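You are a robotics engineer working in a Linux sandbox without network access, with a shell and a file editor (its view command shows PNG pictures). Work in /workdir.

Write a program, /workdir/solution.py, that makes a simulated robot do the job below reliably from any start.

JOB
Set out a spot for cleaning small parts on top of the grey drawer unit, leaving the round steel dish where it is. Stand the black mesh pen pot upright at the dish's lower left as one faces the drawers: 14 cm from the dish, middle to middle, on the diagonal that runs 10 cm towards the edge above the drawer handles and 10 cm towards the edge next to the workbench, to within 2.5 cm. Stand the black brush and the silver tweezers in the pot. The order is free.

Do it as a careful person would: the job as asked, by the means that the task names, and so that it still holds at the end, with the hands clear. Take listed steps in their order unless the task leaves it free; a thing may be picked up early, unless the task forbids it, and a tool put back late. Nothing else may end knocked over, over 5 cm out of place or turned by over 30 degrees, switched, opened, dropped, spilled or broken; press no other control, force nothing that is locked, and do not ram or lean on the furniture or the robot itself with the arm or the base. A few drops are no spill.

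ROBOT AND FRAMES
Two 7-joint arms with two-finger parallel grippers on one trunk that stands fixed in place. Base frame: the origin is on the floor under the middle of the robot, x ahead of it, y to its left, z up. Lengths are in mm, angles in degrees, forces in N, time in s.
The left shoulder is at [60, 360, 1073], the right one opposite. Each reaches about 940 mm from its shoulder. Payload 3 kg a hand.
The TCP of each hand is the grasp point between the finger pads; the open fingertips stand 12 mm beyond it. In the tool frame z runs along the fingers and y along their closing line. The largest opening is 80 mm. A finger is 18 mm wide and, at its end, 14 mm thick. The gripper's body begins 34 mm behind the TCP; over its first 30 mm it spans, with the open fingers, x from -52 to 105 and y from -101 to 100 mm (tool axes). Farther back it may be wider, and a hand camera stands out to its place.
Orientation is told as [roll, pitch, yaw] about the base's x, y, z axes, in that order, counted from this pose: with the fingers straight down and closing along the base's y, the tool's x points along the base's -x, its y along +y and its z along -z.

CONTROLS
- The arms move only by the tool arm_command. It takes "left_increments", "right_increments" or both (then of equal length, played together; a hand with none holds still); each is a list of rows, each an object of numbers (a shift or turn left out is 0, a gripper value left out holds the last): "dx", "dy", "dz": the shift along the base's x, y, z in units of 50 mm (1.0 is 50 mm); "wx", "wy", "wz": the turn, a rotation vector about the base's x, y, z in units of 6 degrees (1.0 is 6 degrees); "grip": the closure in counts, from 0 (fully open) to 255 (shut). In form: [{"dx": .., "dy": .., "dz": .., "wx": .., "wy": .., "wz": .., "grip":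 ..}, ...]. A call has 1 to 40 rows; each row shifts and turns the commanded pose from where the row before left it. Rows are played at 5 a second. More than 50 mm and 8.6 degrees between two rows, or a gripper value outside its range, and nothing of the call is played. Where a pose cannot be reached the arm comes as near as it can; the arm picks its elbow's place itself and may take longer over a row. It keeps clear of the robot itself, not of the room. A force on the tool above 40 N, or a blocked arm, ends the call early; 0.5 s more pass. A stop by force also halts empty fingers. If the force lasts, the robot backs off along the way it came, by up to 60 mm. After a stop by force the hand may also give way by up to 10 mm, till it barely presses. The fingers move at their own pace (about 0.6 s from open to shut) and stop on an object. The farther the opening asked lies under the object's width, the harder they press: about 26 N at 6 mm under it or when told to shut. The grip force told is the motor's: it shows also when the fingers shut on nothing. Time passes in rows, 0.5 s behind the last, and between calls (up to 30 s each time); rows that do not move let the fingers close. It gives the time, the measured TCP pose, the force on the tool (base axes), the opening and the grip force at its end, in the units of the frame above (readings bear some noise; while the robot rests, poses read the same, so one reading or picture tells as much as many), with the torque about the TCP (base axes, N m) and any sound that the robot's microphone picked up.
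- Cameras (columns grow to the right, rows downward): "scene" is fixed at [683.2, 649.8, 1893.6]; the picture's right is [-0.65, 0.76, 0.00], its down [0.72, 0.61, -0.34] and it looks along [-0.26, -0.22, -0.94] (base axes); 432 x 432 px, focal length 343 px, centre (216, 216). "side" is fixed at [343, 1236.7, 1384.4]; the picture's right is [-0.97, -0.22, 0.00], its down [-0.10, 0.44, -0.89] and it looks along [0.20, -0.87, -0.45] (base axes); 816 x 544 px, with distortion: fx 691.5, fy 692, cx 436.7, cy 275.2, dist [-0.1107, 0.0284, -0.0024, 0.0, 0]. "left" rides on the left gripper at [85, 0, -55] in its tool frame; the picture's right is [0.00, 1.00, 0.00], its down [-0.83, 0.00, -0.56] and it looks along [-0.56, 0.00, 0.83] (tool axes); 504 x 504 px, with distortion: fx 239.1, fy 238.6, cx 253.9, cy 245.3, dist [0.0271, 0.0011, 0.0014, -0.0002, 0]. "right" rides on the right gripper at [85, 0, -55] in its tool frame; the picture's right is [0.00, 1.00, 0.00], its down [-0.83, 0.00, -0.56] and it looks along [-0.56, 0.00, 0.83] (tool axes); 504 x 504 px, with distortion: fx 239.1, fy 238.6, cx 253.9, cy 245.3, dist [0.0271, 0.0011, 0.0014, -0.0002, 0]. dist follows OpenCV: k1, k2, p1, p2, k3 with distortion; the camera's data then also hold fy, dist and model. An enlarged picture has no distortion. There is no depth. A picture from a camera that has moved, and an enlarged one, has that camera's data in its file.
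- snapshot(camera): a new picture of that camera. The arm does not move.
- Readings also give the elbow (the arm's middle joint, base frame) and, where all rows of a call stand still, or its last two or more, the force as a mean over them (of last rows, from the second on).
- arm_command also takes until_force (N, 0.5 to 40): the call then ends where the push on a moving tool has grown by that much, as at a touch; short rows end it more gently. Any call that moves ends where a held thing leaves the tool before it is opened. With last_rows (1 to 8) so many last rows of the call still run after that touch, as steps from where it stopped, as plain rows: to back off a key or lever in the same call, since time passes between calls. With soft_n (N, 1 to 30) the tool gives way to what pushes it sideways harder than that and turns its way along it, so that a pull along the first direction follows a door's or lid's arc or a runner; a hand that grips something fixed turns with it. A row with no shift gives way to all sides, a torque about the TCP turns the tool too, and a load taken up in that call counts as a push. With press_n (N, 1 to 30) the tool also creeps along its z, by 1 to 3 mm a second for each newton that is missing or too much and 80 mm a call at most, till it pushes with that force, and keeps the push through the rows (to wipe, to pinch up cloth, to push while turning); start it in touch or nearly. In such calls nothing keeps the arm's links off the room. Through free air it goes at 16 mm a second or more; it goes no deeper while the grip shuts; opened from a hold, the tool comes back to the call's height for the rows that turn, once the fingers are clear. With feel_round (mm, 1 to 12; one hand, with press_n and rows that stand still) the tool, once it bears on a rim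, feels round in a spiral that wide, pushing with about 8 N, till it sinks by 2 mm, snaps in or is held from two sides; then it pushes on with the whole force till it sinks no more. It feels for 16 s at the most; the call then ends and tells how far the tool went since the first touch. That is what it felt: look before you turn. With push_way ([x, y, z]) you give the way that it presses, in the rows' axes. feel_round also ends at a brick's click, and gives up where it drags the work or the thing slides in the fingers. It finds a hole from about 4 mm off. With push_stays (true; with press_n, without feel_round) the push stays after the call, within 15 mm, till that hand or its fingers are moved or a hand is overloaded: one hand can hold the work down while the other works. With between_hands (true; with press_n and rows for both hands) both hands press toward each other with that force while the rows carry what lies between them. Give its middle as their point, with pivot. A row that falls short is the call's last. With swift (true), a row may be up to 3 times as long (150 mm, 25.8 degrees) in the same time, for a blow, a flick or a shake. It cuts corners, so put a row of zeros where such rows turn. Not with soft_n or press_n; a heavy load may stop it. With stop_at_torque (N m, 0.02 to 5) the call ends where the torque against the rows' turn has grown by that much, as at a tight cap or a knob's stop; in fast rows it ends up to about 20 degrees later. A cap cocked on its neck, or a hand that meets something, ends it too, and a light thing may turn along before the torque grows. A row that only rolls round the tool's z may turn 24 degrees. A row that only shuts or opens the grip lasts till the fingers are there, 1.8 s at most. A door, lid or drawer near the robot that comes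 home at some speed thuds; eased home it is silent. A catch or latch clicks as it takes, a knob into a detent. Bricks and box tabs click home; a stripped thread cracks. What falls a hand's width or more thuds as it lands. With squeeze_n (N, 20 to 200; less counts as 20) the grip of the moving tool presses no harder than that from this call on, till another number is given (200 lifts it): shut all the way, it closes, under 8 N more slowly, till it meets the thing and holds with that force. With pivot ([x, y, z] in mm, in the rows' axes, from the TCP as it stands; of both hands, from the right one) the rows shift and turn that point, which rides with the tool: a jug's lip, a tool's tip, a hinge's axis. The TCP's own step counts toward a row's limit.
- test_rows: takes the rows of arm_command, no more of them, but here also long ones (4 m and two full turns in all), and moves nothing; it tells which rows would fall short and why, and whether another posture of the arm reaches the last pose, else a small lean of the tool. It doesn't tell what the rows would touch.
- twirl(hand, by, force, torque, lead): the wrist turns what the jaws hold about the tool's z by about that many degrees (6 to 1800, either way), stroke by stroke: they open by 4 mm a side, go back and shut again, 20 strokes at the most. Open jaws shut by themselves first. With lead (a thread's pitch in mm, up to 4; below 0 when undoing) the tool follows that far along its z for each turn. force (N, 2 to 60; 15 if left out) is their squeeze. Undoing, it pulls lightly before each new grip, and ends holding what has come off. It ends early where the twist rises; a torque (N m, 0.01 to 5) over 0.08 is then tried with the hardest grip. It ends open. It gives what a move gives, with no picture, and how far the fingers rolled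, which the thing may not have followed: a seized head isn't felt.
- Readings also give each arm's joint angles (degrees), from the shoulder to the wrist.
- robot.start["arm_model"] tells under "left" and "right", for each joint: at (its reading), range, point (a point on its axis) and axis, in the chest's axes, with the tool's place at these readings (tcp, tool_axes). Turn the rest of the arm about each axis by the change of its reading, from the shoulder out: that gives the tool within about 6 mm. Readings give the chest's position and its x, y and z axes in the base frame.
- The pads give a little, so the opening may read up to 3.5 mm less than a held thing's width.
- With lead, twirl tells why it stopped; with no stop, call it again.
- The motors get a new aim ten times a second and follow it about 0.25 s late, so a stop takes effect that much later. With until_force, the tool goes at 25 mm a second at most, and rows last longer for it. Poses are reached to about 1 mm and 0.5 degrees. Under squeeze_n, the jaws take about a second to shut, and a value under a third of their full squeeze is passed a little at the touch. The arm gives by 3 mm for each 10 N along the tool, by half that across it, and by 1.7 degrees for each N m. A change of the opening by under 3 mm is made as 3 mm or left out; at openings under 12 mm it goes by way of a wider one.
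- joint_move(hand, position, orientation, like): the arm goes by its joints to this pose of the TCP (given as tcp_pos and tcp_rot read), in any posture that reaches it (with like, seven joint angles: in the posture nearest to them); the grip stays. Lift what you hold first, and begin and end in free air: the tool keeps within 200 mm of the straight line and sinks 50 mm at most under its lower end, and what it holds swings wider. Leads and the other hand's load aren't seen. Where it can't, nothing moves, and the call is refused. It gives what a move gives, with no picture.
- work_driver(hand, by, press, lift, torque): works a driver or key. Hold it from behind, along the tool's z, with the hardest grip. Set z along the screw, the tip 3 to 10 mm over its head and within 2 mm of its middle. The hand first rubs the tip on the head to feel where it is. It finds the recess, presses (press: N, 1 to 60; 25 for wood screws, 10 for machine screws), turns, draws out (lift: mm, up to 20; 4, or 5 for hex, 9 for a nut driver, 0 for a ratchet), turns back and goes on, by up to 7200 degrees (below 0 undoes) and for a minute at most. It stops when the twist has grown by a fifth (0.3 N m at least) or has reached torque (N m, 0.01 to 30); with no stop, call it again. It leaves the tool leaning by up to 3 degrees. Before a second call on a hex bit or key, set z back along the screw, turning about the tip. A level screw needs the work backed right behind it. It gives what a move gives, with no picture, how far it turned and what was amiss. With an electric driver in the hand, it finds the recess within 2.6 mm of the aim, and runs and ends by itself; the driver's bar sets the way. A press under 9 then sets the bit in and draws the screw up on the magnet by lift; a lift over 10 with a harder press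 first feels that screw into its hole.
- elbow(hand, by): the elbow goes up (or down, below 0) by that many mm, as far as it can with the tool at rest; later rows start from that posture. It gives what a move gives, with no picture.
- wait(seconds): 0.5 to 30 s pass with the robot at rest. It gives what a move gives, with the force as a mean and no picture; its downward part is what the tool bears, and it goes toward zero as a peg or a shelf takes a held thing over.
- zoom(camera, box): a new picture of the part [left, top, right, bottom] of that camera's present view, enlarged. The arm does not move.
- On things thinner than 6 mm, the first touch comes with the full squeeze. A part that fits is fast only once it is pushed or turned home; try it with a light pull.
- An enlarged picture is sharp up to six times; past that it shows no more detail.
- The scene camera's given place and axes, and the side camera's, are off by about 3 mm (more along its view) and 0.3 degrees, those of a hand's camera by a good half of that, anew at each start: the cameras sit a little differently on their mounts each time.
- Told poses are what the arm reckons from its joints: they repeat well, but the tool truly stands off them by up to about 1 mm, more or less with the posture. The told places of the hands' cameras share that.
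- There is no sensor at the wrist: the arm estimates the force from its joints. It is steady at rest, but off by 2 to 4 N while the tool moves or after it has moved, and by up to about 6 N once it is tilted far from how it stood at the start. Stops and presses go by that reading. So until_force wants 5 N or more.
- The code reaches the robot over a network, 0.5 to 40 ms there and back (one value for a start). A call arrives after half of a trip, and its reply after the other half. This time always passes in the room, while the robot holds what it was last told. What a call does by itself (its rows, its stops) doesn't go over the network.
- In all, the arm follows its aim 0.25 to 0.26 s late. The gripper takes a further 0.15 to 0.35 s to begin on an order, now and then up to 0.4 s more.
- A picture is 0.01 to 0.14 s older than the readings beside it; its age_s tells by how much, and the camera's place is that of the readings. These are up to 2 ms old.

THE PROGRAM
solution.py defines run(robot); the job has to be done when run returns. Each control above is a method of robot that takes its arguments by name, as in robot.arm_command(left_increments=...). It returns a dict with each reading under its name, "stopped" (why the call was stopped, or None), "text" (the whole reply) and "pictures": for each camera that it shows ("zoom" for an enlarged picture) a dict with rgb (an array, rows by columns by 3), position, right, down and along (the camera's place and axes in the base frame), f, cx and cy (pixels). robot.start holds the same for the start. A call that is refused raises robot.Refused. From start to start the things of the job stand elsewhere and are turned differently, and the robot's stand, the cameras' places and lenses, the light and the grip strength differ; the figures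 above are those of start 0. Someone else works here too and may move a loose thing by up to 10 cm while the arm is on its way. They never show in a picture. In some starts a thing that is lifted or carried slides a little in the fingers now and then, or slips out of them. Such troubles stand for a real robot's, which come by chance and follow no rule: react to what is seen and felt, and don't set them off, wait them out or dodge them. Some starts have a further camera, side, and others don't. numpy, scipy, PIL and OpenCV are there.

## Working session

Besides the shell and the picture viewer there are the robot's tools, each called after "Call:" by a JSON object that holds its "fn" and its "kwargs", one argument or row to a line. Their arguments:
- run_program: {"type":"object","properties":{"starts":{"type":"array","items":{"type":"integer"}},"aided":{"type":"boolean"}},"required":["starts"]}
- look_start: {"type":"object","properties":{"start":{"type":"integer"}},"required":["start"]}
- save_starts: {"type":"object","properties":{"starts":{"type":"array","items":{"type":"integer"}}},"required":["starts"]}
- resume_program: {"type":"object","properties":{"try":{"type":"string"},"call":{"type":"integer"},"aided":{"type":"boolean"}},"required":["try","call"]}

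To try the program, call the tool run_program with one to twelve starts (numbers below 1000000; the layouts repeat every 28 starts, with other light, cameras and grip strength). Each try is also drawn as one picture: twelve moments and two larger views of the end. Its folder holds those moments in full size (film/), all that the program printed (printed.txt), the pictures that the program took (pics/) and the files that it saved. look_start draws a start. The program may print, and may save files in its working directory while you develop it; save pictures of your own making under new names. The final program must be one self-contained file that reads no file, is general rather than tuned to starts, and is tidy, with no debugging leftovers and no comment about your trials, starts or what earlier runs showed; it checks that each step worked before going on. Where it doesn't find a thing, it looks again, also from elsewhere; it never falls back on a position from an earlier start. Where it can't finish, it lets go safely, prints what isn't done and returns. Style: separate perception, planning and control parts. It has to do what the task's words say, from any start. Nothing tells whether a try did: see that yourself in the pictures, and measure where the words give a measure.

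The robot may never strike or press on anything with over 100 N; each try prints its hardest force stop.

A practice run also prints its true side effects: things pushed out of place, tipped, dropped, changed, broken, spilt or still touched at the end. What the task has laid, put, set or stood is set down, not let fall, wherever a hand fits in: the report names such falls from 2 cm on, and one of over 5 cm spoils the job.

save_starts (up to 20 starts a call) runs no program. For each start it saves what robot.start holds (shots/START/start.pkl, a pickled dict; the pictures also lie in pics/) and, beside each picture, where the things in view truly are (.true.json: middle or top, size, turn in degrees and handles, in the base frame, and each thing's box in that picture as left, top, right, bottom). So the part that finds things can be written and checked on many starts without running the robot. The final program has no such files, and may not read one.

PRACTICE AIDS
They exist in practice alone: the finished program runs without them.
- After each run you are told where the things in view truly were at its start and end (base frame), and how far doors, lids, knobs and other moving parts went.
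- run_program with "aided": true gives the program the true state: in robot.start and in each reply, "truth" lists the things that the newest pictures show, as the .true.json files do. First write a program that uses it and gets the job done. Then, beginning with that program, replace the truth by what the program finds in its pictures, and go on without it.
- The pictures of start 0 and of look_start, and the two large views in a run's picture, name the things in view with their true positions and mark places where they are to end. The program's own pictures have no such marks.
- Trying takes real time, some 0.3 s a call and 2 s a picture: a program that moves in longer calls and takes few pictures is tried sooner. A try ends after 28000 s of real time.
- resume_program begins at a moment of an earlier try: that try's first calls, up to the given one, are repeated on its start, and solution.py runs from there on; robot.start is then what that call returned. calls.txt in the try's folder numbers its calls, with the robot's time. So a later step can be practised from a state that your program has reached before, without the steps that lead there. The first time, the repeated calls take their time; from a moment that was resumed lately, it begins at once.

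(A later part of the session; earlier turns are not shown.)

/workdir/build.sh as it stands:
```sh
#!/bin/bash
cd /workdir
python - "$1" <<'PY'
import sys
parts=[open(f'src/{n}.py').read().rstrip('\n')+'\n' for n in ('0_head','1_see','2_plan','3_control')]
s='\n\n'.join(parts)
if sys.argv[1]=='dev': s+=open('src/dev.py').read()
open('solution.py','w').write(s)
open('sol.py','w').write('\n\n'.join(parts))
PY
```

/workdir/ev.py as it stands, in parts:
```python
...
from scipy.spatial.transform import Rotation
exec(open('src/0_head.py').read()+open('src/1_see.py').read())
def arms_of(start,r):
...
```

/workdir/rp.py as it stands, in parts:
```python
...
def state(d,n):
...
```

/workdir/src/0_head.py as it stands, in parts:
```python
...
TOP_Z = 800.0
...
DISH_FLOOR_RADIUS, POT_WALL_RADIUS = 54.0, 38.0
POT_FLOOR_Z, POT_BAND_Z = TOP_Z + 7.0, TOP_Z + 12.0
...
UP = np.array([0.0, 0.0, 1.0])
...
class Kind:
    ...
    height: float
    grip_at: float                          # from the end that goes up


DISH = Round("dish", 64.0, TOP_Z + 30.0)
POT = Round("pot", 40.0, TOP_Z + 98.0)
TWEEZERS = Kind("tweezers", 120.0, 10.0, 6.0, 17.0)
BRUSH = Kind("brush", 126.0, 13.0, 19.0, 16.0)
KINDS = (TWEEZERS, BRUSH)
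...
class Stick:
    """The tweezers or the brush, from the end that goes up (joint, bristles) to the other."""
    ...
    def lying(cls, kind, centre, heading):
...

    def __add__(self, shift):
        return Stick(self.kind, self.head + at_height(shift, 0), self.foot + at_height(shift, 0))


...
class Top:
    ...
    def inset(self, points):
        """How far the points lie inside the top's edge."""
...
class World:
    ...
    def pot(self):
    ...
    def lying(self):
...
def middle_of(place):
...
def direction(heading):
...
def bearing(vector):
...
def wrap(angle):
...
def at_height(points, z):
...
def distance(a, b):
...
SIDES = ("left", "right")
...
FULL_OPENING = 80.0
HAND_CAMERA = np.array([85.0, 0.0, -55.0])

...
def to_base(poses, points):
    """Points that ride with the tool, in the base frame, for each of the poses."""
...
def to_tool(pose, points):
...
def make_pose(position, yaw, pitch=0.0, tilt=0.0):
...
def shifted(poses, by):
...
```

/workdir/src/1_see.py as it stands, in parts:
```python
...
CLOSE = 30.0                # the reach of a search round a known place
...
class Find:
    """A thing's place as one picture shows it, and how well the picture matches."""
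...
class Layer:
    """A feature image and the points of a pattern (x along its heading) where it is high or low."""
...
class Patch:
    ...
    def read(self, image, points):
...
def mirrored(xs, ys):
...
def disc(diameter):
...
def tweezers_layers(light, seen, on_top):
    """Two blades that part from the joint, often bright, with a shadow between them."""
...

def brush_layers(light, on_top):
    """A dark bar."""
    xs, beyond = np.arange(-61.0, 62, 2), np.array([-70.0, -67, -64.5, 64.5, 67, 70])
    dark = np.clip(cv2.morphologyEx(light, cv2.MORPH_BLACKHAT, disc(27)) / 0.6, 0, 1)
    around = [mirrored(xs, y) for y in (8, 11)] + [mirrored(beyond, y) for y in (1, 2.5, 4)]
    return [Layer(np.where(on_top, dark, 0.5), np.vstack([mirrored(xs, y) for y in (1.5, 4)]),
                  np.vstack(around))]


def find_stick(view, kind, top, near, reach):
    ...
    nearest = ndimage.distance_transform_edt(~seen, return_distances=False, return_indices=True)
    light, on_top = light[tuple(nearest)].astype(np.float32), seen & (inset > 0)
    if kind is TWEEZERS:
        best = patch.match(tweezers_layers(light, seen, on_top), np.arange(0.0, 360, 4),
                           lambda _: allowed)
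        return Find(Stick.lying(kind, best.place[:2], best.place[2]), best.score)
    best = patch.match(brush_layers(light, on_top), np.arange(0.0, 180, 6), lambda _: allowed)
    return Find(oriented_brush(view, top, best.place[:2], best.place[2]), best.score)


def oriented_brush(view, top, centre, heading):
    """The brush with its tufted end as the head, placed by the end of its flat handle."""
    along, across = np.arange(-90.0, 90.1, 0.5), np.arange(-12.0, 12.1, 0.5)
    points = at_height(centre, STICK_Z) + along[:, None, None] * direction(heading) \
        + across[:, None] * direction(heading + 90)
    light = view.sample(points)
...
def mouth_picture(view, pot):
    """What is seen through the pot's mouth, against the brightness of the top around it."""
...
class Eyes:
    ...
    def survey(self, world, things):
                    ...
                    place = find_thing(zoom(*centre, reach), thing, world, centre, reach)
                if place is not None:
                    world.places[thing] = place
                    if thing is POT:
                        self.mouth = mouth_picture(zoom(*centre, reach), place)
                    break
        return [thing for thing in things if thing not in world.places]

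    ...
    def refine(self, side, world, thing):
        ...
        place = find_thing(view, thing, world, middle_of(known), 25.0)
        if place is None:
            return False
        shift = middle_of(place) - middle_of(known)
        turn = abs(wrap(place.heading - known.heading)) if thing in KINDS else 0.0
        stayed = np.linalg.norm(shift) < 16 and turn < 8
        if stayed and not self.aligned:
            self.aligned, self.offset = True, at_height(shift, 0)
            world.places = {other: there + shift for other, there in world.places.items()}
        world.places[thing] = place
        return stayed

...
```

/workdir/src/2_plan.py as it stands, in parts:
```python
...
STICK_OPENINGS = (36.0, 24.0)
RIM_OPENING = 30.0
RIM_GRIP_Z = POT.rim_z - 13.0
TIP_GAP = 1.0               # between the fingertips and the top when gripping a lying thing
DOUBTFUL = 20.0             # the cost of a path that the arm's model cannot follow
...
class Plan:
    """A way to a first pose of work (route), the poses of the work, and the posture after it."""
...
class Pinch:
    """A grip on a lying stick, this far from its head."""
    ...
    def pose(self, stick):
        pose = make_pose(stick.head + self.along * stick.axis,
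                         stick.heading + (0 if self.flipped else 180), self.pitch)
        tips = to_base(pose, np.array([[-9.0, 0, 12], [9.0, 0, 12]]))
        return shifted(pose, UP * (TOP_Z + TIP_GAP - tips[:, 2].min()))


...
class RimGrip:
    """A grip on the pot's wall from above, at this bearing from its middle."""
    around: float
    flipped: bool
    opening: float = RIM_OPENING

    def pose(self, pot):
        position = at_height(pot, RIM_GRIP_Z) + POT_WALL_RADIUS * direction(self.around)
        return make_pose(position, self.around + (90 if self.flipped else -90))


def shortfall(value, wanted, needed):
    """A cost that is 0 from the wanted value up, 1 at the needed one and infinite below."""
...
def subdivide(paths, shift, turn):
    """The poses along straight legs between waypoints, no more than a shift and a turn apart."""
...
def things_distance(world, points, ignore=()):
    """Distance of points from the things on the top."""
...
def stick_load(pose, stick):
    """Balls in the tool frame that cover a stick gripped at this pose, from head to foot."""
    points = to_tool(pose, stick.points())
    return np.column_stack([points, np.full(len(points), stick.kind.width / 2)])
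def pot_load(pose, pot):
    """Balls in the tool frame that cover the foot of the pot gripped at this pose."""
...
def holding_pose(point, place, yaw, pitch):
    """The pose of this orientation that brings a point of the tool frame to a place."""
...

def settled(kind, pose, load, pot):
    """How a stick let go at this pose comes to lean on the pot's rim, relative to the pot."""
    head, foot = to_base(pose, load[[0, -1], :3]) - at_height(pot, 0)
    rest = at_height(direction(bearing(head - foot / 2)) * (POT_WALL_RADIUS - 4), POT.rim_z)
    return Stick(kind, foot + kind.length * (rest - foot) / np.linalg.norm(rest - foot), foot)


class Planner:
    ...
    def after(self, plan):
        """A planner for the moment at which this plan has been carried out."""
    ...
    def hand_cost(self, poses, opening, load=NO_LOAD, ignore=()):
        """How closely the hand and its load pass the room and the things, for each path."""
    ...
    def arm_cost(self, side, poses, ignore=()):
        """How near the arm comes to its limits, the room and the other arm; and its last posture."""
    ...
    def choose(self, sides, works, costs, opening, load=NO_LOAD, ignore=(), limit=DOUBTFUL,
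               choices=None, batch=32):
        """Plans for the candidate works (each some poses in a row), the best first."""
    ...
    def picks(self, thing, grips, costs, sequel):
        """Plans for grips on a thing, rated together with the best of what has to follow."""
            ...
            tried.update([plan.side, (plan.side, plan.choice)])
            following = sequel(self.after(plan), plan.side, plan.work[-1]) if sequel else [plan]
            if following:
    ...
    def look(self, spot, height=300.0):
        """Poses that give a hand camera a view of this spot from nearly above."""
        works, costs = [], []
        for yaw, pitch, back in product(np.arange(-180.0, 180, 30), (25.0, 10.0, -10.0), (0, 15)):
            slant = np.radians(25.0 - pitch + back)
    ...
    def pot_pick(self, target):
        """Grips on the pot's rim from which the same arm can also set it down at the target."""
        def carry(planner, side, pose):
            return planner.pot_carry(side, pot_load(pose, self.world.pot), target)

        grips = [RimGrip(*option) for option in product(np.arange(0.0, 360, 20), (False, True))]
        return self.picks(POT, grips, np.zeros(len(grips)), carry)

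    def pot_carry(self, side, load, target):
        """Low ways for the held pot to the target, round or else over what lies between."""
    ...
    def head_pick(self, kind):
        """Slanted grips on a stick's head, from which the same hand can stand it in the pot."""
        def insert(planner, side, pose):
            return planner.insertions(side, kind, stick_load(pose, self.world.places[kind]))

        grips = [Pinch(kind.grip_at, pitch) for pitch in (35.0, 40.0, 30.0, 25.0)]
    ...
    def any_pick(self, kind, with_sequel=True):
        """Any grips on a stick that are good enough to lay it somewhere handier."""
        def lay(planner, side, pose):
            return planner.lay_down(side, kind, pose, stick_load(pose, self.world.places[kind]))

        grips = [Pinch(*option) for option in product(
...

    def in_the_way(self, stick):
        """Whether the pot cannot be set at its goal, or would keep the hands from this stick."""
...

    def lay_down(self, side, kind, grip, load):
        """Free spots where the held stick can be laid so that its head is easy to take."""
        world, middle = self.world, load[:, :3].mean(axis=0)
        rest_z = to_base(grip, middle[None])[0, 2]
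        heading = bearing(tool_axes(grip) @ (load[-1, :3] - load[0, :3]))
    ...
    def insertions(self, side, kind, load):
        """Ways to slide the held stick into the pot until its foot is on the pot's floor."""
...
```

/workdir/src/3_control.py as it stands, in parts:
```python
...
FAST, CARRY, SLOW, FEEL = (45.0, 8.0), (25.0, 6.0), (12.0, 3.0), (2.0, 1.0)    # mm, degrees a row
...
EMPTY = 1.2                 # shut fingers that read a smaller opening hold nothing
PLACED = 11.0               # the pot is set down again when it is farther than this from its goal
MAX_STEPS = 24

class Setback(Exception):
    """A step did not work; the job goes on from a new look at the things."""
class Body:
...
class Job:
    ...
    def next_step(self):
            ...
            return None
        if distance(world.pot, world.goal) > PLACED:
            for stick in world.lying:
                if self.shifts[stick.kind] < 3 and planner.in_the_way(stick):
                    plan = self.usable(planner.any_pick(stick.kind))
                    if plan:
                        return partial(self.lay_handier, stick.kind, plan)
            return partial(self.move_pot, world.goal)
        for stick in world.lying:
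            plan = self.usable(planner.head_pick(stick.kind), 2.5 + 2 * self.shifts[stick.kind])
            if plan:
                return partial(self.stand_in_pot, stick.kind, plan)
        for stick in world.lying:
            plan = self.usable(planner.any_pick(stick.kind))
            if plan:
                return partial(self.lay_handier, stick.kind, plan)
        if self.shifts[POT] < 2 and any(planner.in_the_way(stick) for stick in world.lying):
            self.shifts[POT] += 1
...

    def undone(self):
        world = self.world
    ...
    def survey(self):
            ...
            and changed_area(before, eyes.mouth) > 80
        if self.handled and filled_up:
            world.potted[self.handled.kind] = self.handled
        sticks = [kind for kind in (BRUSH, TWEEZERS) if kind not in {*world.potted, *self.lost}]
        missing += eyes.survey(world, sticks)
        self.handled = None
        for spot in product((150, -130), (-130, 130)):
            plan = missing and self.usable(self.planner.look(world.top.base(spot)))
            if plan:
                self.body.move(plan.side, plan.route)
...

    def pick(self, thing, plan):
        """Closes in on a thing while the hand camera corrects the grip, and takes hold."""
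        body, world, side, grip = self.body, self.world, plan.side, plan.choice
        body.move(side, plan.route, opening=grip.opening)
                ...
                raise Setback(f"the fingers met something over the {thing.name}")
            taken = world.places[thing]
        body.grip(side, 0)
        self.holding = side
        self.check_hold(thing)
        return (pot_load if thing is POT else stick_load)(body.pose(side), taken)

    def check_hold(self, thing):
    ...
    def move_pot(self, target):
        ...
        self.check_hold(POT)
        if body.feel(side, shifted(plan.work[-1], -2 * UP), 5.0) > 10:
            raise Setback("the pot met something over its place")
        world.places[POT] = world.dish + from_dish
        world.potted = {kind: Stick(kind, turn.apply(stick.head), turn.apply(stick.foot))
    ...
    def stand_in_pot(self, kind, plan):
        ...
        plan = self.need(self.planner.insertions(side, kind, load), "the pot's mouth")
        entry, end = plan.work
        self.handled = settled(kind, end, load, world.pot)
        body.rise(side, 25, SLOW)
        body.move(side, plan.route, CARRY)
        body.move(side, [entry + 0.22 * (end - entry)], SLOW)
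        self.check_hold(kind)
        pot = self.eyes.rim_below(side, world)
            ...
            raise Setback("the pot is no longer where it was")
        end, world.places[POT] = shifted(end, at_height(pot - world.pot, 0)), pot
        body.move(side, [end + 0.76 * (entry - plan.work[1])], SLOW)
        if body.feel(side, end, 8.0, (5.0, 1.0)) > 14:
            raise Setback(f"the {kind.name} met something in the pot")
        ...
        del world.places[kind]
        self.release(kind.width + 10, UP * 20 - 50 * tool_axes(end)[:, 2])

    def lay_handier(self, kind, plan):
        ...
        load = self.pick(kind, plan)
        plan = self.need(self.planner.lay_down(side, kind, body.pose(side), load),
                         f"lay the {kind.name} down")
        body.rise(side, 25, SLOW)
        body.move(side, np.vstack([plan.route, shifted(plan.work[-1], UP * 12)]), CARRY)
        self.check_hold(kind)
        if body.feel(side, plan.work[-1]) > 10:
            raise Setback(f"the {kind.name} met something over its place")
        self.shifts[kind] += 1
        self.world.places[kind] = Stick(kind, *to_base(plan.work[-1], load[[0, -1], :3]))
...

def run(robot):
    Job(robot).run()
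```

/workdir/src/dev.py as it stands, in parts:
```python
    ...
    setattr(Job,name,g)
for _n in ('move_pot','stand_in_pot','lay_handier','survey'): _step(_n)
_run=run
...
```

```bash
cd /workdir && python - <<'EOF'
def sub(path,pairs):
    s=open(path).read()
    for a,b in pairs:
        assert s.count(a)==1,(path,a,s.count(a))
        s=s.replace(a,b)
    open(path,'w').write(s)

sub('src/0_head.py',[('''    def __add__(self, shift):''','''    def pointing_like(self, other):
        return self if self.axis @ other.axis >= 0 else Stick(self.kind, self.foot, self.head)

    def __add__(self, shift):''')])

sub('src/1_see.py',[
('''def brush_layers(light, on_top):
    """A dark bar."""
    xs, beyond = np.arange(-61.0, 62, 2), np.array([-70.0, -67, -64.5, 64.5, 67, 70])
    dark = np.clip(cv2.morphologyEx(light, cv2.MORPH_BLACKHAT, disc(27)) / 0.6, 0, 1)
    around = [mirrored(xs, y) for y in (8, 11)] + [mirrored(beyond, y) for y in (1, 2.5, 4)]
    return [Layer(np.where(on_top, dark, 0.5), np.vstack([mirrored(xs, y) for y in (1.5, 4)]),
                  np.vstack(around))]
''','''def bar_layers(feature, on_top):
    """A bar of a stick's size in which the feature is high."""
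    xs, beyond = np.arange(-61.0, 62, 2), np.array([-70.0, -67, -64.5, 64.5, 67, 70])
    around = [mirrored(xs, y) for y in (8.5, 11.5)] + [mirrored(beyond, y) for y in (1, 2.5, 4)]
    return [Layer(np.where(on_top, np.clip(feature, 0, 1), 0.5),
                  np.vstack([mirrored(xs, y) for y in (1.5, 4)]), np.vstack(around))]
'''),
('''    light, on_top = light[tuple(nearest)].astype(np.float32), seen & (inset > 0)
    if kind is TWEEZERS:
        best = patch.match(tweezers_layers(light, seen, on_top), np.arange(0.0, 360, 4),
                           lambda _: allowed)
        return Find(Stick.lying(kind, best.place[:2], best.place[2]), best.score)
    best = patch.match(brush_layers(light, on_top), np.arange(0.0, 180, 6), lambda _: allowed)
    return Find(oriented_brush(view, top, best.place[:2], best.place[2]), best.score)
''','''    light, on_top = light[tuple(nearest)].astype(np.float32), seen & (inset > 0)
    match = partial(patch.match, allowed=lambda _: allowed)
    if kind is BRUSH:
        dark = cv2.morphologyEx(light, cv2.MORPH_BLACKHAT, disc(27)) / 0.9
        best = match(bar_layers(dark, on_top), np.arange(0.0, 180, 6))
        return Find(oriented_brush(view, top, best.place[:2], best.place[2]), best.score)
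    best = match(tweezers_layers(light, seen, on_top), np.arange(0.0, 360, 4))
    if best.score < 0.63:                   # lying flat, they show only as a bar of fine detail
        fine, coarse = (cv2.GaussianBlur(light, (0, 0), blur) for blur in (0.7, 2.0))
        flat = match(bar_layers(np.abs(fine - coarse) / 0.045, seen & (inset > 6)),
                     np.arange(0.0, 180, 4))
        best = max(best, flat, key=lambda found: found.score)
    return Find(Stick.lying(kind, best.place[:2], best.place[2]), best.score)
'''),
('''                if place is not None:
                    world.places[thing] = place
                    if thing is POT:
                        self.mouth = mouth_picture(zoom(*centre, reach), place)
                    break
''','''                if place is None:
                    continue
                if thing is POT:
                    self.mouth = mouth_picture(zoom(*centre, reach), place)
                elif thing in KINDS and thing in known \\
                        and distance(place.centre, known[thing].centre) < CLOSE / 2:
                    place = place.pointing_like(known[thing])
                world.places[thing] = place
                break
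'''),
('''        shift = middle_of(place) - middle_of(known)
        turn = abs(wrap(place.heading - known.heading)) if thing in KINDS else 0.0
''','''        shift, turn = middle_of(place) - middle_of(known), 0.0
        if thing in KINDS:
            place = place.pointing_like(known)
            turn = abs(wrap(place.heading - known.heading))
'''),
])

sub('src/2_plan.py',[
('''RIM_GRIP_Z = POT.rim_z - 13.0
''','''RAKE_OPENING = 50.0
'''),
('''        pose = make_pose(stick.head + self.along * stick.axis,
                         stick.heading + (0 if self.flipped else 180), self.pitch)
        tips = to_base(pose, np.array([[-9.0, 0, 12], [9.0, 0, 12]]))
        return shifted(pose, UP * (TOP_Z + TIP_GAP - tips[:, 2].min()))
''','''        return lowered(make_pose(stick.head + self.along * stick.axis,
                                 stick.heading + (0 if self.flipped else 180), self.pitch))


@dataclass(frozen=True)
class Rake:
    """The open fingertips beside a lying stick, to draw it away across its length."""
    towards: float                          # counted from the stick's heading
    behind: float
    pitch: float
    flipped: bool
    opening: float = RAKE_OPENING

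    def way(self, stick):
        return direction(stick.heading + self.towards)

    def pose(self, stick):
        spot = at_height(stick.centre, TOP_Z) - self.behind * self.way(stick)
        yaw = stick.heading + self.towards + 180 * self.flipped
        return lowered(holding_pose(FINGERTIPS.mean(axis=0), spot, yaw, self.pitch))
'''),
('''    around: float
    flipped: bool
''','''    around: float
    depth: float
    flipped: bool
'''),
('''at_height(pot, RIM_GRIP_Z)''','''at_height(pot, POT.rim_z - self.depth)'''),
('''def shortfall(value''','''def lowered(pose):
    """The pose at the height where the fingertips just clear the top."""
    return shifted(pose, UP * (TOP_Z + TIP_GAP - to_base(pose, FINGERTIPS)[:, 2].min()))


def shortfall(value'''),
('''def settled(kind, pose, load, pot):
    """How a stick let go at this pose comes to lean on the pot's rim, relative to the pot."""
    head, foot = to_base(pose, load[[0, -1], :3]) - at_height(pot, 0)
    rest = at_height(direction(bearing(head - foot / 2)) * (POT_WALL_RADIUS - 4), POT.rim_z)
    return Stick(kind, foot + kind.length * (rest - foot) / np.linalg.norm(rest - foot), foot)
''','''def settled(kind, pose, load, pot):
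    """How a stick let go at this pose comes to lean across the pot, relative to the pot."""
    ends = to_base(pose, load[[0, -1], :3]) - at_height(pot, 0)
    rest, foot = (at_height(direction(bearing(end - other / 2)) * (POT_WALL_RADIUS - 5), z)
                  for end, other, z in zip(ends, ends[::-1], (POT.rim_z, POT_FLOOR_Z)))
    return Stick(kind, foot + kind.length * (rest - foot) / np.linalg.norm(rest - foot), foot)
'''),
('''        def carry(planner, side, pose):
            return planner.pot_carry(side, pot_load(pose, self.world.pot), target)

        grips = [RimGrip(*option) for option in product(np.arange(0.0, 360, 20), (False, True))]
        return self.picks(POT, grips, np.zeros(len(grips)), carry)
''','''        def carry(planner, plan):
            return planner.pot_carry(plan.side, pot_load(plan.work[-1], self.world.pot), target)

        depth = 8.0 if self.world.potted else 16.0
        grips = [RimGrip(around, depth, flipped)
                 for around, flipped in product(np.arange(0.0, 360, 20), (False, True))]
        return self.picks(POT, grips, np.zeros(len(grips)), carry)
'''),
('''sequel(self.after(plan), plan.side, plan.work[-1]) if sequel''','''sequel(self.after(plan), plan) if sequel'''),
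('''        def insert(planner, side, pose):
            return planner.insertions(side, kind, stick_load(pose, self.world.places[kind]))
''','''        def insert(planner, plan):
            return planner.insertions(plan.side, kind,
                                      stick_load(plan.work[-1], self.world.places[kind]))
'''),
('''        def lay(planner, side, pose):
            return planner.lay_down(side, kind, pose, stick_load(pose, self.world.places[kind]))
''','''        def lay(planner, plan):
            return planner.lay_down(plan.side, kind,
                                    stick_load(plan.work[-1], self.world.places[kind]))
'''),
('''    def in_the_way(self, stick):''','''    def rake_start(self, kind):
        """Places for the fingertips from which a stick that cannot be gripped is drawn free."""
        stick = self.world.places[kind]
        rakes = [Rake(*option) for option in product(
            (90.0, -90.0), (34.0, 22.0), (0.0, -20.0, 20.0, -40.0, 40.0), (False, True))]
        rakes = [rake for rake in rakes if self.raked(stick, rake)]
        if not rakes:
            return []
        poses = np.array([rake.pose(stick) for rake in rakes])
        costs = self.hand_cost(poses[:, None], RAKE_OPENING) + np.abs(poses[:, 5]) / 100 \\
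            + [self.raked(stick, rake)[0] for rake in rakes]
        return self.picks(kind, rakes, costs, lambda planner, plan: planner.rake(plan.side, kind, plan.choice))

    def raked(self, stick, rake):
        """The best length by which to draw a stick, with the cost of where it then lies; or None."""
        world, options = self.world, []
        least = min(things_distance(world, stick.points(), (stick.kind,)).min() - 1, 20)
        for length in np.arange(10.0, 131, 10):
            moved = stick + length * rake.way(stick)
            points = moved.points()
            if things_distance(world, points, (stick.kind,)).min() < least:
                break
            grips = np.array([Pinch(along, 0.0, flipped).pose(moved)
                              for along, flipped in product((20, 60, 100), (False, True))])
            stretch = min(distance(moved.centre, arm.chain.shoulder) for arm in self.arms.values())
            cost = self.hand_cost(grips[:, None], STICK_OPENINGS[0], ignore=(stick.kind,)).min() \\
                + shortfall(world.top.inset(points).min(), 60, 0) + shortfall(-stretch, -650, -950)
            if length >= 40 and np.isfinite(cost):
                options.append((float(cost) + length / 500, length))
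        return min(options, default=None)

    def rake(self, side, kind, rake):
        """The stroke that draws the stick from where the fingertips stand."""
        start, stick = self.arms[side].pose, self.world.places[kind]
        choice = self.raked(stick, rake)
        if choice is None:
            return []
        end = shifted(start, (choice[1] + rake.behind - 14) * rake.way(stick))
        path = subdivide(np.array([[start, end]]), 15, 8)
        cost, joints = self.arm_cost(side, path, (kind,))
        cost += self.hand_cost(path, RAKE_OPENING, ignore=(kind,))
        plan = Plan(side, start[None], end[None], joints[0], cost[0], stick + choice[1] * rake.way(stick))
        return [plan] if plan.cost < DOUBTFUL else []

    def in_the_way(self, stick):'''),
('''    def lay_down(self, side, kind, grip, load):
        """Free spots where the held stick can be laid so that its head is easy to take."""
        world, middle = self.world, load[:, :3].mean(axis=0)
''','''    def lay_down(self, side, kind, load):
        """Free spots where the held stick can be laid so that its head is easy to take."""
        world, grip, middle = self.world, self.arms[side].pose, load[:, :3].mean(axis=0)
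'''),
])
s=open('src/2_plan.py').read()
a=s.index('        works, costs = [], []\n        for yaw, lean, aside in product(')
s=s[:a]+'''        spots = product((0.0, -10.0, 10.0), (0.0, -16.0, 16.0)) if world.potted else [(0.0, 0.0)]
        works, costs = [], []
        for yaw, lean, (along, aside) in product(np.arange(-180.0, 180, 15), (18.0, 10.0, 26.0), spots):
            middle = at_height(world.pot, 0) + along * direction(yaw) + aside * direction(yaw + 90)
            stops = ((5.0, POT.rim_z + 40), (5.0, POT.rim_z + 14),
                     (48 * np.tan(np.radians(lean)), POT_FLOOR_Z + 5))
            works.append([holding_pose(foot, middle - back * direction(yaw) + z * UP, yaw, upright + lean)
                          for back, z in stops])
            costs.append(abs(lean - 18) / 30 + np.hypot(along, aside) / 60)
        return self.choose([side], works, np.array(costs), kind.release, load, (kind,))
'''
open('src/2_plan.py','w').write(s)
sub('src/0_head.py',[
('''    grip_at: float                          # from the end that goes up
''','''    grip_at: float                          # from the end that goes up
    release: float                          # the opening that lets go of that end
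'''),
('6.0, 17.0)','6.0, 16.0, 14.0)'),('19.0, 16.0)','19.0, 16.0, 20.0)'),
('''HAND_CAMERA = np''','''FINGERTIPS = np.array([[-9.0, 0.0, 12.0], [9.0, 0.0, 12.0]])      # the corners of their ends
HAND_CAMERA = np'''),
])
sub('src/2_plan.py',[('''    points = to_tool(pose, stick.points())''','''    points = to_tool(pose, stick.points(13))''')])

sub('src/3_control.py',[
('''PLACED = 11.0               # the pot is set down again when it is farther than this from its goal
''','''PLACED = (10.0, 17.0)       # how far from its goal the pot may be left, empty and filled
'''),
('''        if distance(world.pot, world.goal) > PLACED:
            for stick in world.lying:
                if self.shifts[stick.kind] < 3 and planner.in_the_way(stick):
                    plan = self.usable(planner.any_pick(stick.kind))
                    if plan:
                        return partial(self.lay_handier, stick.kind, plan)
            return partial(self.move_pot, world.goal)
        for stick in world.lying:
            plan = self.usable(planner.head_pick(stick.kind), 2.5 + 2 * self.shifts[stick.kind])
            if plan:
                return partial(self.stand_in_pot, stick.kind, plan)
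        for stick in world.lying:
            plan = self.usable(planner.any_pick(stick.kind))
            if plan:
                return partial(self.lay_handier, stick.kind, plan)
''','''        if distance(world.pot, world.goal) > PLACED[bool(world.potted)]:
            for stick in world.lying:
                if self.shifts[stick.kind] < 3 and planner.in_the_way(stick):
                    step = self.shifting(stick.kind)
                    if step:
                        return step
            return partial(self.move_pot, world.goal)
        for stick in world.lying:
            plan = self.usable(planner.head_pick(stick.kind), 2.5 + 2 * self.shifts[stick.kind])
            step = partial(self.stand_in_pot, stick.kind, plan) if plan else self.shifting(stick.kind)
            if step:
                return step
'''),
('''    def undone(self):''','''    def shifting(self, kind):
        """A step that brings a stick to a handier place, or None."""
        if self.shifts[kind] < 6:
            for step, plans in ((self.lay_handier, self.planner.any_pick),
                                (self.rake_free, self.planner.rake_start)):
                plan = self.usable(plans(kind))
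                if plan:
                    return partial(step, kind, plan)
        return None

    def undone(self):'''),
('''        if self.handled and filled_up:
            world.potted[self.handled.kind] = self.handled
        sticks = [kind for kind in (BRUSH, TWEEZERS) if kind not in {*world.potted, *self.lost}]
        missing += eyes.survey(world, sticks)
''','''        sticks = [kind for kind in (BRUSH, TWEEZERS) if kind not in {*world.potted, *self.lost}]
        missing += eyes.survey(world, sticks)
        if self.handled and self.handled.kind in missing and filled_up:
            world.potted[self.handled.kind] = self.handled
            missing.remove(self.handled.kind)
'''),
('''    def pick(self, thing, plan):
        """Closes in on a thing while the hand camera corrects the grip, and takes hold."""
''','''    def approach(self, thing, plan):
        """Closes in on a thing while the hand camera corrects the way; gives the thing's place."""
'''),
('''            taken = world.places[thing]
        body.grip(side, 0)
        self.holding = side
        self.check_hold(thing)
        return (pot_load if thing is POT else stick_load)(body.pose(side), taken)
''','''            place = world.places[thing]
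        return place

    def pick(self, thing, plan):
        """Takes hold of a thing, and gives the balls that cover it in the tool frame."""
        place = self.approach(thing, plan)
        self.body.grip(plan.side, 0)
        self.holding = plan.side
        self.check_hold(thing)
        return (pot_load if thing is POT else stick_load)(self.body.pose(plan.side), place)
'''),
('''        if body.feel(side, shifted(plan.work[-1], -2 * UP), 5.0) > 10:
            raise Setback("the pot met something over its place")
''','''        body.feel(side, shifted(plan.work[-1], -2 * UP), 5.0)      # sooner if it has slid down
'''),
('''        entry, end = plan.work
        self.handled = settled(kind, end, load, world.pot)
        body.rise(side, 25, SLOW)
        body.move(side, plan.route, CARRY)
        body.move(side, [entry + 0.22 * (end - entry)], SLOW)
''','''        self.handled = settled(kind, plan.work[-1], load, world.pot)
        body.rise(side, 25, SLOW)
        body.move(side, np.vstack([plan.route, plan.work[1]]), CARRY)
'''),
('''        end, world.places[POT] = shifted(end, at_height(pot - world.pot, 0)), pot
        body.move(side, [end + 0.76 * (entry - plan.work[1])], SLOW)
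''','''        gate, end = shifted(plan.work[1:], at_height(pot - world.pot, 0))
        world.places[POT] = pot
        body.move(side, [gate], SLOW)
'''),
('''(5.0, 1.0)) > 14:''','''(5.0, 1.0)) > 18:'''),
('''self.release(kind.width + 10,''','''self.release(kind.release,'''),
('''        plan = self.need(self.planner.lay_down(side, kind, body.pose(side), load),
                         f"lay the {kind.name} down")
''','''        plan = self.need(self.planner.lay_down(side, kind, load), f"lay the {kind.name} down")
'''),
('''        if body.feel(side, plan.work[-1]) > 10:
            raise Setback(f"the {kind.name} met something over its place")
''','''        body.feel(side, plan.work[-1])
'''),
('''

def run(robot):''','''
    def rake_free(self, kind, plan):
        body, side = self.body, plan.side
        self.approach(kind, plan)
        plan = self.need(self.planner.rake(side, kind, plan.choice), f"draw the {kind.name} free")
        self.shifts[kind] += 1
        self.world.places[kind] = plan.choice
        body.feel(side, plan.work[-1], pace=(5.0, 1.0))
        back = (plan.route[0] - plan.work[-1])[:3]
        body.move(side, [shifted(body.pose(side), 15 * back / np.linalg.norm(back) + UP * rise)
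                         for rise in (5, 60)], SLOW)


def run(robot):'''),
])
s=open('src/dev.py').read().replace("'lay_handier','survey'","'lay_handier','rake_free','survey'"); open('src/dev.py','w').write(s)
EOF
./build.sh dev; cat > t22.py <<'EOF'
from rp import *
import time,glob,re
d=recs.load('006_start6'); P,b,s=state(d,19)
t=time.time(); pl=P.rake_start(BRUSH); print(time.time()-t)
for p in pl: print(p.side,round(p.cost,2),p.choice,np.round(p.work[-1]), P.raked(P.world.places[BRUSH],p.choice))
for run in sorted(glob.glob('runs/006_*')):
    run=run[5:]; d=recs.load(run); L=open(f'runs/{run}/log.txt').read().split('\n'); step=None
    for l in L:
        if 'STEP' in l: step=l
        m=re.match(r' plans S(\d+)',l)
        if m and step and 'stand_in_pot' in step:
            P,b,s=state(d,int(m[1])); kind=BRUSH if 'brush' in step else TWEEZERS
            side=min(SIDES,key=lambda a:b.pose(a)[2]); load=s['load']
            load=np.column_stack([np.linspace(load[0,:3],load[-1,:3],13),np.full(13,load[0,3])])
            w=P.world
            w.potted={k:settled(k,make_pose([0,0,0],0),np.array([[*to_tool(make_pose([0,0,0],0),e),1] for e in (v.head,v.foot)]),np.zeros(2)) for k,v in w.potted.items()}
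            t=time.time(); pl=P.insertions(side,kind,load)
            print(run,kind.name,[(k.name,round(v.heading)) for k,v in w.potted.items()],len(pl),[(round(p.cost,2),np.round(p.work[-1][2:]).tolist(),np.round(p.work[-1][:2]-w.pot).tolist()) for p in pl[:1]],round(time.time()-t,1),l[:50])
            step=None
EOF
python t22.py
```

```text
0.5083296298980713
right 6.01 Rake(towards=90.0, behind=34.0, pitch=-20.0, flipped=True, opening=50.0) [ 767. -446.  815.  -51.    0.  -20.] (np.float64(0.22884466087107802), np.float64(80.0))
006_start1 tweezers [] 66 [(np.float64(1.39), [914.0, 60.0, 0.0, -37.0], [2.0, 3.0])] 0.7  plans S12 79 [('r', 1.33), ('r', 1.35), ('r', 1.3
006_start1 brush [] 35 [(np.float64(2.37), [921.0, -120.0, 0.0, -37.0], [-3.0, -6.0])] 0.4  plans S35 32 [('l', 2.07), ('l', 2.56), ('l', 2.5
006_start2 tweezers [] 65 [(np.float64(1.37), [913.0, 45.0, 0.0, -37.0], [3.0, 3.0])] 0.5  plans S6 84 [('r', 1.41), ('r', 1.43), ('r', 1.46
006_start2 brush [('tweezers', -75)] 55 [(np.float64(2.8), [921.0, 105.0, 0.0, -47.0], [13.0, 10.0])] 0.6  plans S9 54 [('r', 2.89), ('r', 2.93), ('r', 2.95
006_start3 tweezers [] 59 [(np.float64(0.88), [914.0, 45.0, 0.0, -37.0], [2.0, 2.0])] 0.7  plans S6 74 [('r', 1.01), ('r', 1.05), ('r', 1.07
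006_start3 brush [('tweezers', -135)] 49 [(np.float64(2.69), [919.0, 240.0, 0.0, -37.0], [-17.0, 3.0])] 0.6  plans S15 55 [('r', 3.28), ('r', 3.39), ('r', 3.5
006_start4 tweezers [] 39 [(np.float64(1.37), [914.0, -60.0, 0.0, -37.0], [3.0, -3.0])] 0.4  plans S11 42 [('l', 1.56), ('l', 1.57), ('l', 1.5
006_start4 brush [('tweezers', 135)] 61 [(np.float64(2.59), [921.0, 150.0, 0.0, -37.0], [3.0, 18.0])] 0.8  plans S18 64 [('r', 2.67), ('r', 2.67), ('r', 2.7
006_start5 tweezers [] 37 [(np.float64(1.65), [914.0, -60.0, 0.0, -37.0], [2.0, -4.0])] 0.5  plans S6 35 [('l', 1.85), ('l', 1.85), ('l', 1.85
006_start5 brush [('tweezers', 45)] 40 [(np.float64(2.82), [923.0, 120.0, 0.0, -45.0], [19.0, -2.0])] 0.6  plans S9 43 [('r', 2.96), ('r', 3.07), ('r', 3.38
006_start6 tweezers [] 38 [(np.float64(1.44), [913.0, 0.0, 0.0, -37.0], [4.0, 0.0])] 0.6  plans S6 52 [('r', 1.38), ('r', 1.53), ('r', 1.57
```

Call:
{"fn": "run_program", "kwargs": {
  "starts": [1,6,7,8,9,10,11,12]
}}

```text
start 1: the program ran to its end; ended at 180 s after 130 calls; force stops 0; side effects: none; picture: runs/007_start1/film.png
truly, at the start (base frame, mm): pen pot middle [540.0, 28.0, 849.0], turned 24.0 degrees; top of the drawer unit top [728.0, -106.0, 800.0], turned 135.0 degrees; antistatic brush middle [878.0, 19.0, 809.0], turned 154.0 degrees; tweezers middle [501.0, -192.0, 803.0], turned -45.0 degrees; extractor fan middle [830.0, 372.0, 896.0], turned to -0.0 degrees (shut 0.0, open 360.0); steel parts dish middle [684.0, -86.0, 815.0], turned 135.0 degrees; fume extractor middle [827.0, 375.0, 890.0], turned -135.0 degrees; extractor key middle [764.0, 356.0, 828.0], slid to -0.0 (shut 0.0, open 2.0)
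truly, at the end (base frame, mm): pen pot middle [688.0, 54.0, 849.0], turned 21.0 degrees; top of the drawer unit top [728.0, -106.0, 800.0], turned 135.0 degrees; antistatic brush middle [685.0, 71.0, 867.0], turned 38.0 degrees; tweezers middle [689.0, 56.0, 855.0], turned -131.0 degrees
truly, parts that move: extractor fan turns from 0 (shut) to 360 (open) degrees: -0 at the start, -0 to -0 on the way, -0 at the end; extractor key slides from 0 (shut) to 2 (open) mm: -0 at the start, -0 to -0 on the way, -0 at the end; top drawer slides from 0 (shut) to 475 (open) mm: 0 at the start, 0 to 0 on the way, 0 at the end; second drawer slides from 0 (shut) to 475 (open) mm: 0 at the start, 0 to 0 on the way, 0 at the end; third drawer slides from 0 (shut) to 475 (open) mm: 0 at the start, 0 to 0 on the way, 0 at the end; temperature dial turns from 0 (shut) to 250 (open) degrees: 0 at the start, 0 to 0 on the way, 0 at the end
Setback: the tweezers is no longer where it was

start 6: the program ran to its end; ended at 316 s after 243 calls; force stops 0; side effects: none; picture: runs/007_start6/film.png
truly, at the start (base frame, mm): pen pot middle [492.0, -112.0, 849.0], turned 75.0 degrees; top of the drawer unit top [693.0, -141.0, 800.0], turned 135.0 degrees; antistatic brush middle [836.0, -316.0, 809.0], turned -98.0 degrees; tweezers middle [592.0, 143.0, 803.0], turned -10.0 degrees; steel parts dish middle [692.0, -187.0, 815.0], turned 135.0 degrees; extractor fan middle [795.0, 337.0, 896.0], turned to -0.0 degrees (shut 0.0, open 360.0); fume extractor middle [792.0, 339.0, 890.0], turned -135.0 degrees; extractor key middle [728.0, 321.0, 828.0], slid to -0.0 (shut 0.0, open 2.0)
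truly, at the end (base frame, mm): pen pot middle [694.0, -49.0, 849.0], turned 69.0 degrees; top of the drawer unit top [693.0, -141.0, 800.0], turned 135.0 degrees; antistatic brush middle [701.0, -39.0, 861.0], turned -4.0 degrees; tweezers middle [693.0, -57.0, 856.0], turned 16.0 degrees
truly, parts that move: extractor fan turns from 0 (shut) to 360 (open) degrees: -0 at the start, -0 to -0 on the way, -0 at the end; extractor key slides from 0 (shut) to 2 (open) mm: -0 at the start, -0 to -0 on the way, -0 at the end; top drawer slides from 0 (shut) to 475 (open) mm: 0 at the start, 0 to 0 on the way, 0 at the end; second drawer slides from 0 (shut) to 475 (open) mm: 0 at the start, 0 to 0 on the way, 0 at the end; third drawer slides from 0 (shut) to 475 (open) mm: 0 at the start, 0 to 0 on the way, 0 at the end
Setback: the tweezers is not in the fingers
Setback: the right hand did not arrive (stopped in row 31 (right hand): the held thing left the tool; the commanded pose is now the measured one)
Setback: the right hand did not arrive (stopped in row 22 (right hand): the held thing left the tool; the commanded pose is now the measured one)
Setback: the brush is no longer where it was
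Setback: the brush is no longer where it was

start 7: the program ran to its end; ended at 228 s after 168 calls; force stops 0; side effects: none; picture: runs/007_start7/film.png
truly, at the start (base frame, mm): pen pot middle [409.0, -105.0, 849.0], turned -124.0 degrees; top of the drawer unit top [622.0, -141.0, 800.0], turned 135.0 degrees; antistatic brush middle [653.0, 68.0, 809.0], turned -130.0 degrees; tweezers middle [457.0, 51.0, 803.0], turned 63.0 degrees; extractor fan middle [724.0, 337.0, 896.0], turned to -0.0 degrees (shut 0.0, open 360.0); fume extractor middle [721.0, 339.0, 890.0], turned -135.0 degrees; extractor key middle [658.0, 321.0, 828.0], slid to -0.0 (shut 0.0, open 2.0); steel parts dish middle [551.0, -200.0, 815.0], turned 135.0 degrees; brass wool tip cleaner middle [730.0, 479.0, 814.0], turned 135.0 degrees; alcohol pad tin middle [541.0, 470.0, 809.0], turned -135.0 degrees; temperature dial middle [883.0, 417.0, 830.0], turned to 0.0 degrees (shut 0.0, open 250.0); solder reel middle [785.0, 516.0, 813.0], turned -155.0 degrees; soldering station middle [953.0, 391.0, 845.0], turned -135.0 degrees; station power key middle [911.0, 433.0, 824.0], slid to -0.0 (shut 0.0, open 2.0)
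truly, at the end (base frame, mm): pen pot middle [549.0, -60.0, 849.0], turned -117.0 degrees; top of the drawer unit top [622.0, -141.0, 800.0], turned 135.0 degrees; antistatic brush middle [544.0, -54.0, 862.0], turned -139.0 degrees; tweezers middle [536.0, -70.0, 860.0], turned 43.0 degrees; sponge middle [460.0, 530.0, 816.0]; alcohol pad tin middle [541.0, 470.0, 809.0], turned -135.0 degrees
truly, parts that move: extractor fan turns from 0 (shut) to 360 (open) degrees: -0 at the start, -0 to -0 on the way, -0 at the end; extractor key slides from 0 (shut) to 2 (open) mm: -0 at the start, -0 to -0 on the way, -0 at the end; temperature dial turns from 0 (shut) to 250 (open) degrees: 0 at the start, 0 to 0 on the way, 0 at the end; station power key slides from 0 (shut) to 2 (open) mm: -0 at the start, -0 to -0 on the way, -0 at the end; top drawer slides from 0 (shut) to 475 (open) mm: 0 at the start, 0 to 0 on the way, 0 at the end; second drawer slides from 0 (shut) to 475 (open) mm: 0 at the start, 0 to 0 on the way, 0 at the end; third drawer slides from 0 (shut) to 475 (open) mm: 0 at the start, 0 to 0 on the way, 0 at the end
Setback: the brush is no longer where it was
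Setback: the brush is no longer where it was
Setback: the brush is no longer where it was

start 8: the program ran to its end; ended at 125 s after 96 calls; force stops 0; side effects: none; picture: runs/007_start8/film.png
truly, at the start (base frame, mm): pen pot middle [437.0, -171.0, 849.0], turned -114.0 degrees; top of the drawer unit top [658.0, -106.0, 800.0], turned 135.0 degrees; antistatic brush middle [745.0, -248.0, 809.0], turned -145.0 degrees; tweezers middle [388.0, -10.0, 803.0], turned -76.0 degrees; steel parts dish middle [681.0, -16.0, 815.0], turned 135.0 degrees
truly, at the end (base frame, mm): pen pot middle [684.0, 127.0, 849.0], turned -118.0 degrees; top of the drawer unit top [658.0, -106.0, 800.0], turned 135.0 degrees; antistatic brush middle [683.0, 129.0, 863.0], turned 16.0 degrees; tweezers middle [690.0, 143.0, 860.0], turned -122.0 degrees; sponge middle [495.0, 566.0, 816.0]
truly, parts that move: top drawer slides from 0 (shut) to 475 (open) mm: 0 at the start, 0 to 0 on the way, 0 at the end; second drawer slides from 0 (shut) to 475 (open) mm: 0 at the start, 0 to 0 on the way, 0 at the end; extractor key slides from 0 (shut) to 2 (open) mm: -0 at the start, -0 to -0 on the way, -0 at the end; extractor fan turns from 0 (shut) to 360 (open) degrees: -0 at the start, -0 to -0 on the way, -0 at the end; temperature dial turns from 0 (shut) to 250 (open) degrees: 0 at the start, 0 to 0 on the way, 0 at the end

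start 9: the program ran to its end; ended at 167 s after 131 calls; force stops 0; side effects: none; picture: runs/007_start9/film.png
truly, at the start (base frame, mm): pen pot middle [421.0, -175.0, 849.0], turned 117.0 degrees; top of the drawer unit top [658.0, -106.0, 800.0], turned 135.0 degrees; antistatic brush middle [834.0, -244.0, 809.0], turned -84.0 degrees; tweezers middle [323.0, -79.0, 803.0], turned -120.0 degrees; steel parts dish middle [617.0, -115.0, 815.0], turned 135.0 degrees
truly, at the end (base frame, mm): pen pot middle [616.0, 22.0, 849.0], turned 135.0 degrees; top of the drawer unit top [658.0, -106.0, 800.0], turned 135.0 degrees; antistatic brush middle [619.0, 39.0, 867.0], turned 18.0 degrees; tweezers middle [618.0, 22.0, 855.0], turned -142.0 degrees; sponge middle [495.0, 566.0, 816.0]
truly, parts that move: top drawer slides from 0 (shut) to 475 (open) mm: 0 at the start, 0 to 0 on the way, 0 at the end; second drawer slides from 0 (shut) to 475 (open) mm: 0 at the start, 0 to 0 on the way, 0 at the end; extractor key slides from 0 (shut) to 2 (open) mm: -0 at the start, -0 to -0 on the way, -0 at the end; extractor fan turns from 0 (shut) to 360 (open) degrees: -0 at the start, -0 to -0 on the way, -0 at the end; third drawer slides from 0 (shut) to 475 (open) mm: 0 at the start, 0 to 0 on the way, 0 at the end
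Setback: the brush is no longer where it was

start 10: the program ran to its end; ended at 136 s after 105 calls; force stops 0; side effects: none; picture: runs/007_start10/film.png
truly, at the start (base frame, mm): pen pot middle [436.0, -88.0, 849.0], turned 78.0 degrees; top of the drawer unit top [658.0, -106.0, 800.0], turned 135.0 degrees; antistatic brush middle [724.0, 75.0, 809.0], turned -175.0 degrees; tweezers middle [439.0, 47.0, 803.0], turned 121.0 degrees; steel parts dish middle [601.0, -187.0, 815.0], turned 135.0 degrees; extractor fan middle [759.0, 372.0, 896.0], turned to -0.0 degrees (shut 0.0, open 360.0); extractor key middle [693.0, 356.0, 828.0], slid to -0.0 (shut 0.0, open 2.0); fume extractor middle [757.0, 375.0, 890.0], turned -135.0 degrees; alcohol pad tin middle [576.0, 506.0, 809.0], turned -135.0 degrees
truly, at the end (base frame, mm): pen pot middle [605.0, -47.0, 849.0], turned 77.0 degrees; top of the drawer unit top [658.0, -106.0, 800.0], turned 135.0 degrees; antistatic brush middle [608.0, -43.0, 862.0], turned 147.0 degrees; tweezers middle [601.0, -51.0, 855.0], turned 120.0 degrees; sponge middle [495.0, 566.0, 816.0]
truly, parts that move: extractor fan turns from 0 (shut) to 360 (open) degrees: -0 at the start, -0 to -0 on the way, -0 at the end; extractor key slides from 0 (shut) to 2 (open) mm: -0 at the start, -0 to -0 on the way, -0 at the end; top drawer slides from 0 (shut) to 475 (open) mm: 0 at the start, 0 to 0 on the way, 0 at the end; second drawer slides from 0 (shut) to 475 (open) mm: 0 at the start, 0 to 0 on the way, 0 at the end; third drawer slides from 0 (shut) to 475 (open) mm: 0 at the start, 0 to 0 on the way, 0 at the end; temperature dial turns from 0 (shut) to 250 (open) degrees: 0 at the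 start, 0 to 0 on the way, 0 at the end
Setback: the brush is no longer where it was

start 11: the program ran to its end; ended at 131 s after 95 calls; force stops 0; side effects: none; picture: runs/007_start11/film.png
truly, at the start (base frame, mm): pen pot middle [471.0, -75.0, 849.0], turned -91.0 degrees; top of the drawer unit top [693.0, -71.0, 800.0], turned 135.0 degrees; antistatic brush middle [631.0, 50.0, 809.0], turned -160.0 degrees; tweezers middle [369.0, 9.0, 803.0], turned 36.0 degrees; extractor fan middle [795.0, 408.0, 896.0], turned to -0.0 degrees (shut 0.0, open 360.0); extractor key middle [728.0, 392.0, 828.0], slid to -0.0 (shut 0.0, open 2.0); fume extractor middle [792.0, 410.0, 890.0], turned -135.0 degrees; steel parts dish middle [795.0, -100.0, 815.0], turned 135.0 degrees
truly, at the end (base frame, mm): pen pot middle [796.0, 46.0, 849.0], turned -33.0 degrees; top of the drawer unit top [693.0, -71.0, 800.0], turned 135.0 degrees; antistatic brush middle [790.0, 41.0, 863.0], turned -51.0 degrees; tweezers middle [799.0, 46.0, 855.0], turned 123.0 degrees
truly, parts that move: extractor fan turns from 0 (shut) to 360 (open) degrees: -0 at the start, -0 to -0 on the way, -0 at the end; extractor key slides from 0 (shut) to 2 (open) mm: -0 at the start, -0 to -0 on the way, -0 at the end; top drawer slides from 0 (shut) to 475 (open) mm: 0 at the start, 0 to 0 on the way, 0 at the end; second drawer slides from 0 (shut) to 475 (open) mm: 0 at the start, 0 to 0 on the way, 0 at the end; temperature dial turns from 0 (shut) to 250 (open) degrees: 0 at the start, 0 to 0 on the way, 0 at the end; third drawer slides from 0 (shut) to 475 (open) mm: 0 at the start, 0 to 0 on the way, 0 at the end

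start 12: the program ran to its end; ended at 279 s after 213 calls; force stops 0; side effects: none; picture: runs/007_start12/film.png
truly, at the start (base frame, mm): pen pot middle [438.0, -163.0, 849.0], turned 168.0 degrees; top of the drawer unit top [658.0, -106.0, 800.0], turned 135.0 degrees; antistatic brush middle [872.0, -165.0, 809.0], turned -24.0 degrees; tweezers middle [321.0, -82.0, 803.0], turned -98.0 degrees; extractor fan middle [759.0, 372.0, 896.0], turned to -0.0 degrees (shut 0.0, open 360.0)
truly, at the end (base frame, mm): pen pot middle [651.0, 43.0, 849.0], turned 168.0 degrees; top of the drawer unit top [658.0, -106.0, 800.0], turned 135.0 degrees; antistatic brush middle [646.0, 58.0, 866.0], turned 38.0 degrees; tweezers middle [652.0, 44.0, 855.0], turned -132.0 degrees; sponge middle [495.0, 566.0, 816.0]
truly, parts that move: extractor fan turns from 0 (shut) to 360 (open) degrees: -0 at the start, -0 to -0 on the way, -0 at the end; top drawer slides from 0 (shut) to 475 (open) mm: 0 at the start, 0 to 0 on the way, 0 at the end; second drawer slides from 0 (shut) to 475 (open) mm: 0 at the start, 0 to 0 on the way, 0 at the end; extractor key slides from 0 (shut) to 2 (open) mm: -0 at the start, -0 to -0 on the way, -0 at the end; third drawer slides from 0 (shut) to 475 (open) mm: 0 at the start, 0 to 0 on the way, 0 at the end
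Setback: the right hand did not arrive (stopped in row 7 (right hand): the held thing left the tool; the commanded pose is now the measured one)
Setback: the right hand did not arrive (stopped in row 9 (right hand): the held thing left the tool; the commanded pose is now the measured one)
Setback: the left hand did not arrive (stopped in row 7 (left hand): the held thing left the tool; the commanded pose is now the measured one)
Setback: the right hand did not arrive (stopped in row 3 (right hand): the held thing left the tool; the commanded pose is now the measured one)
```

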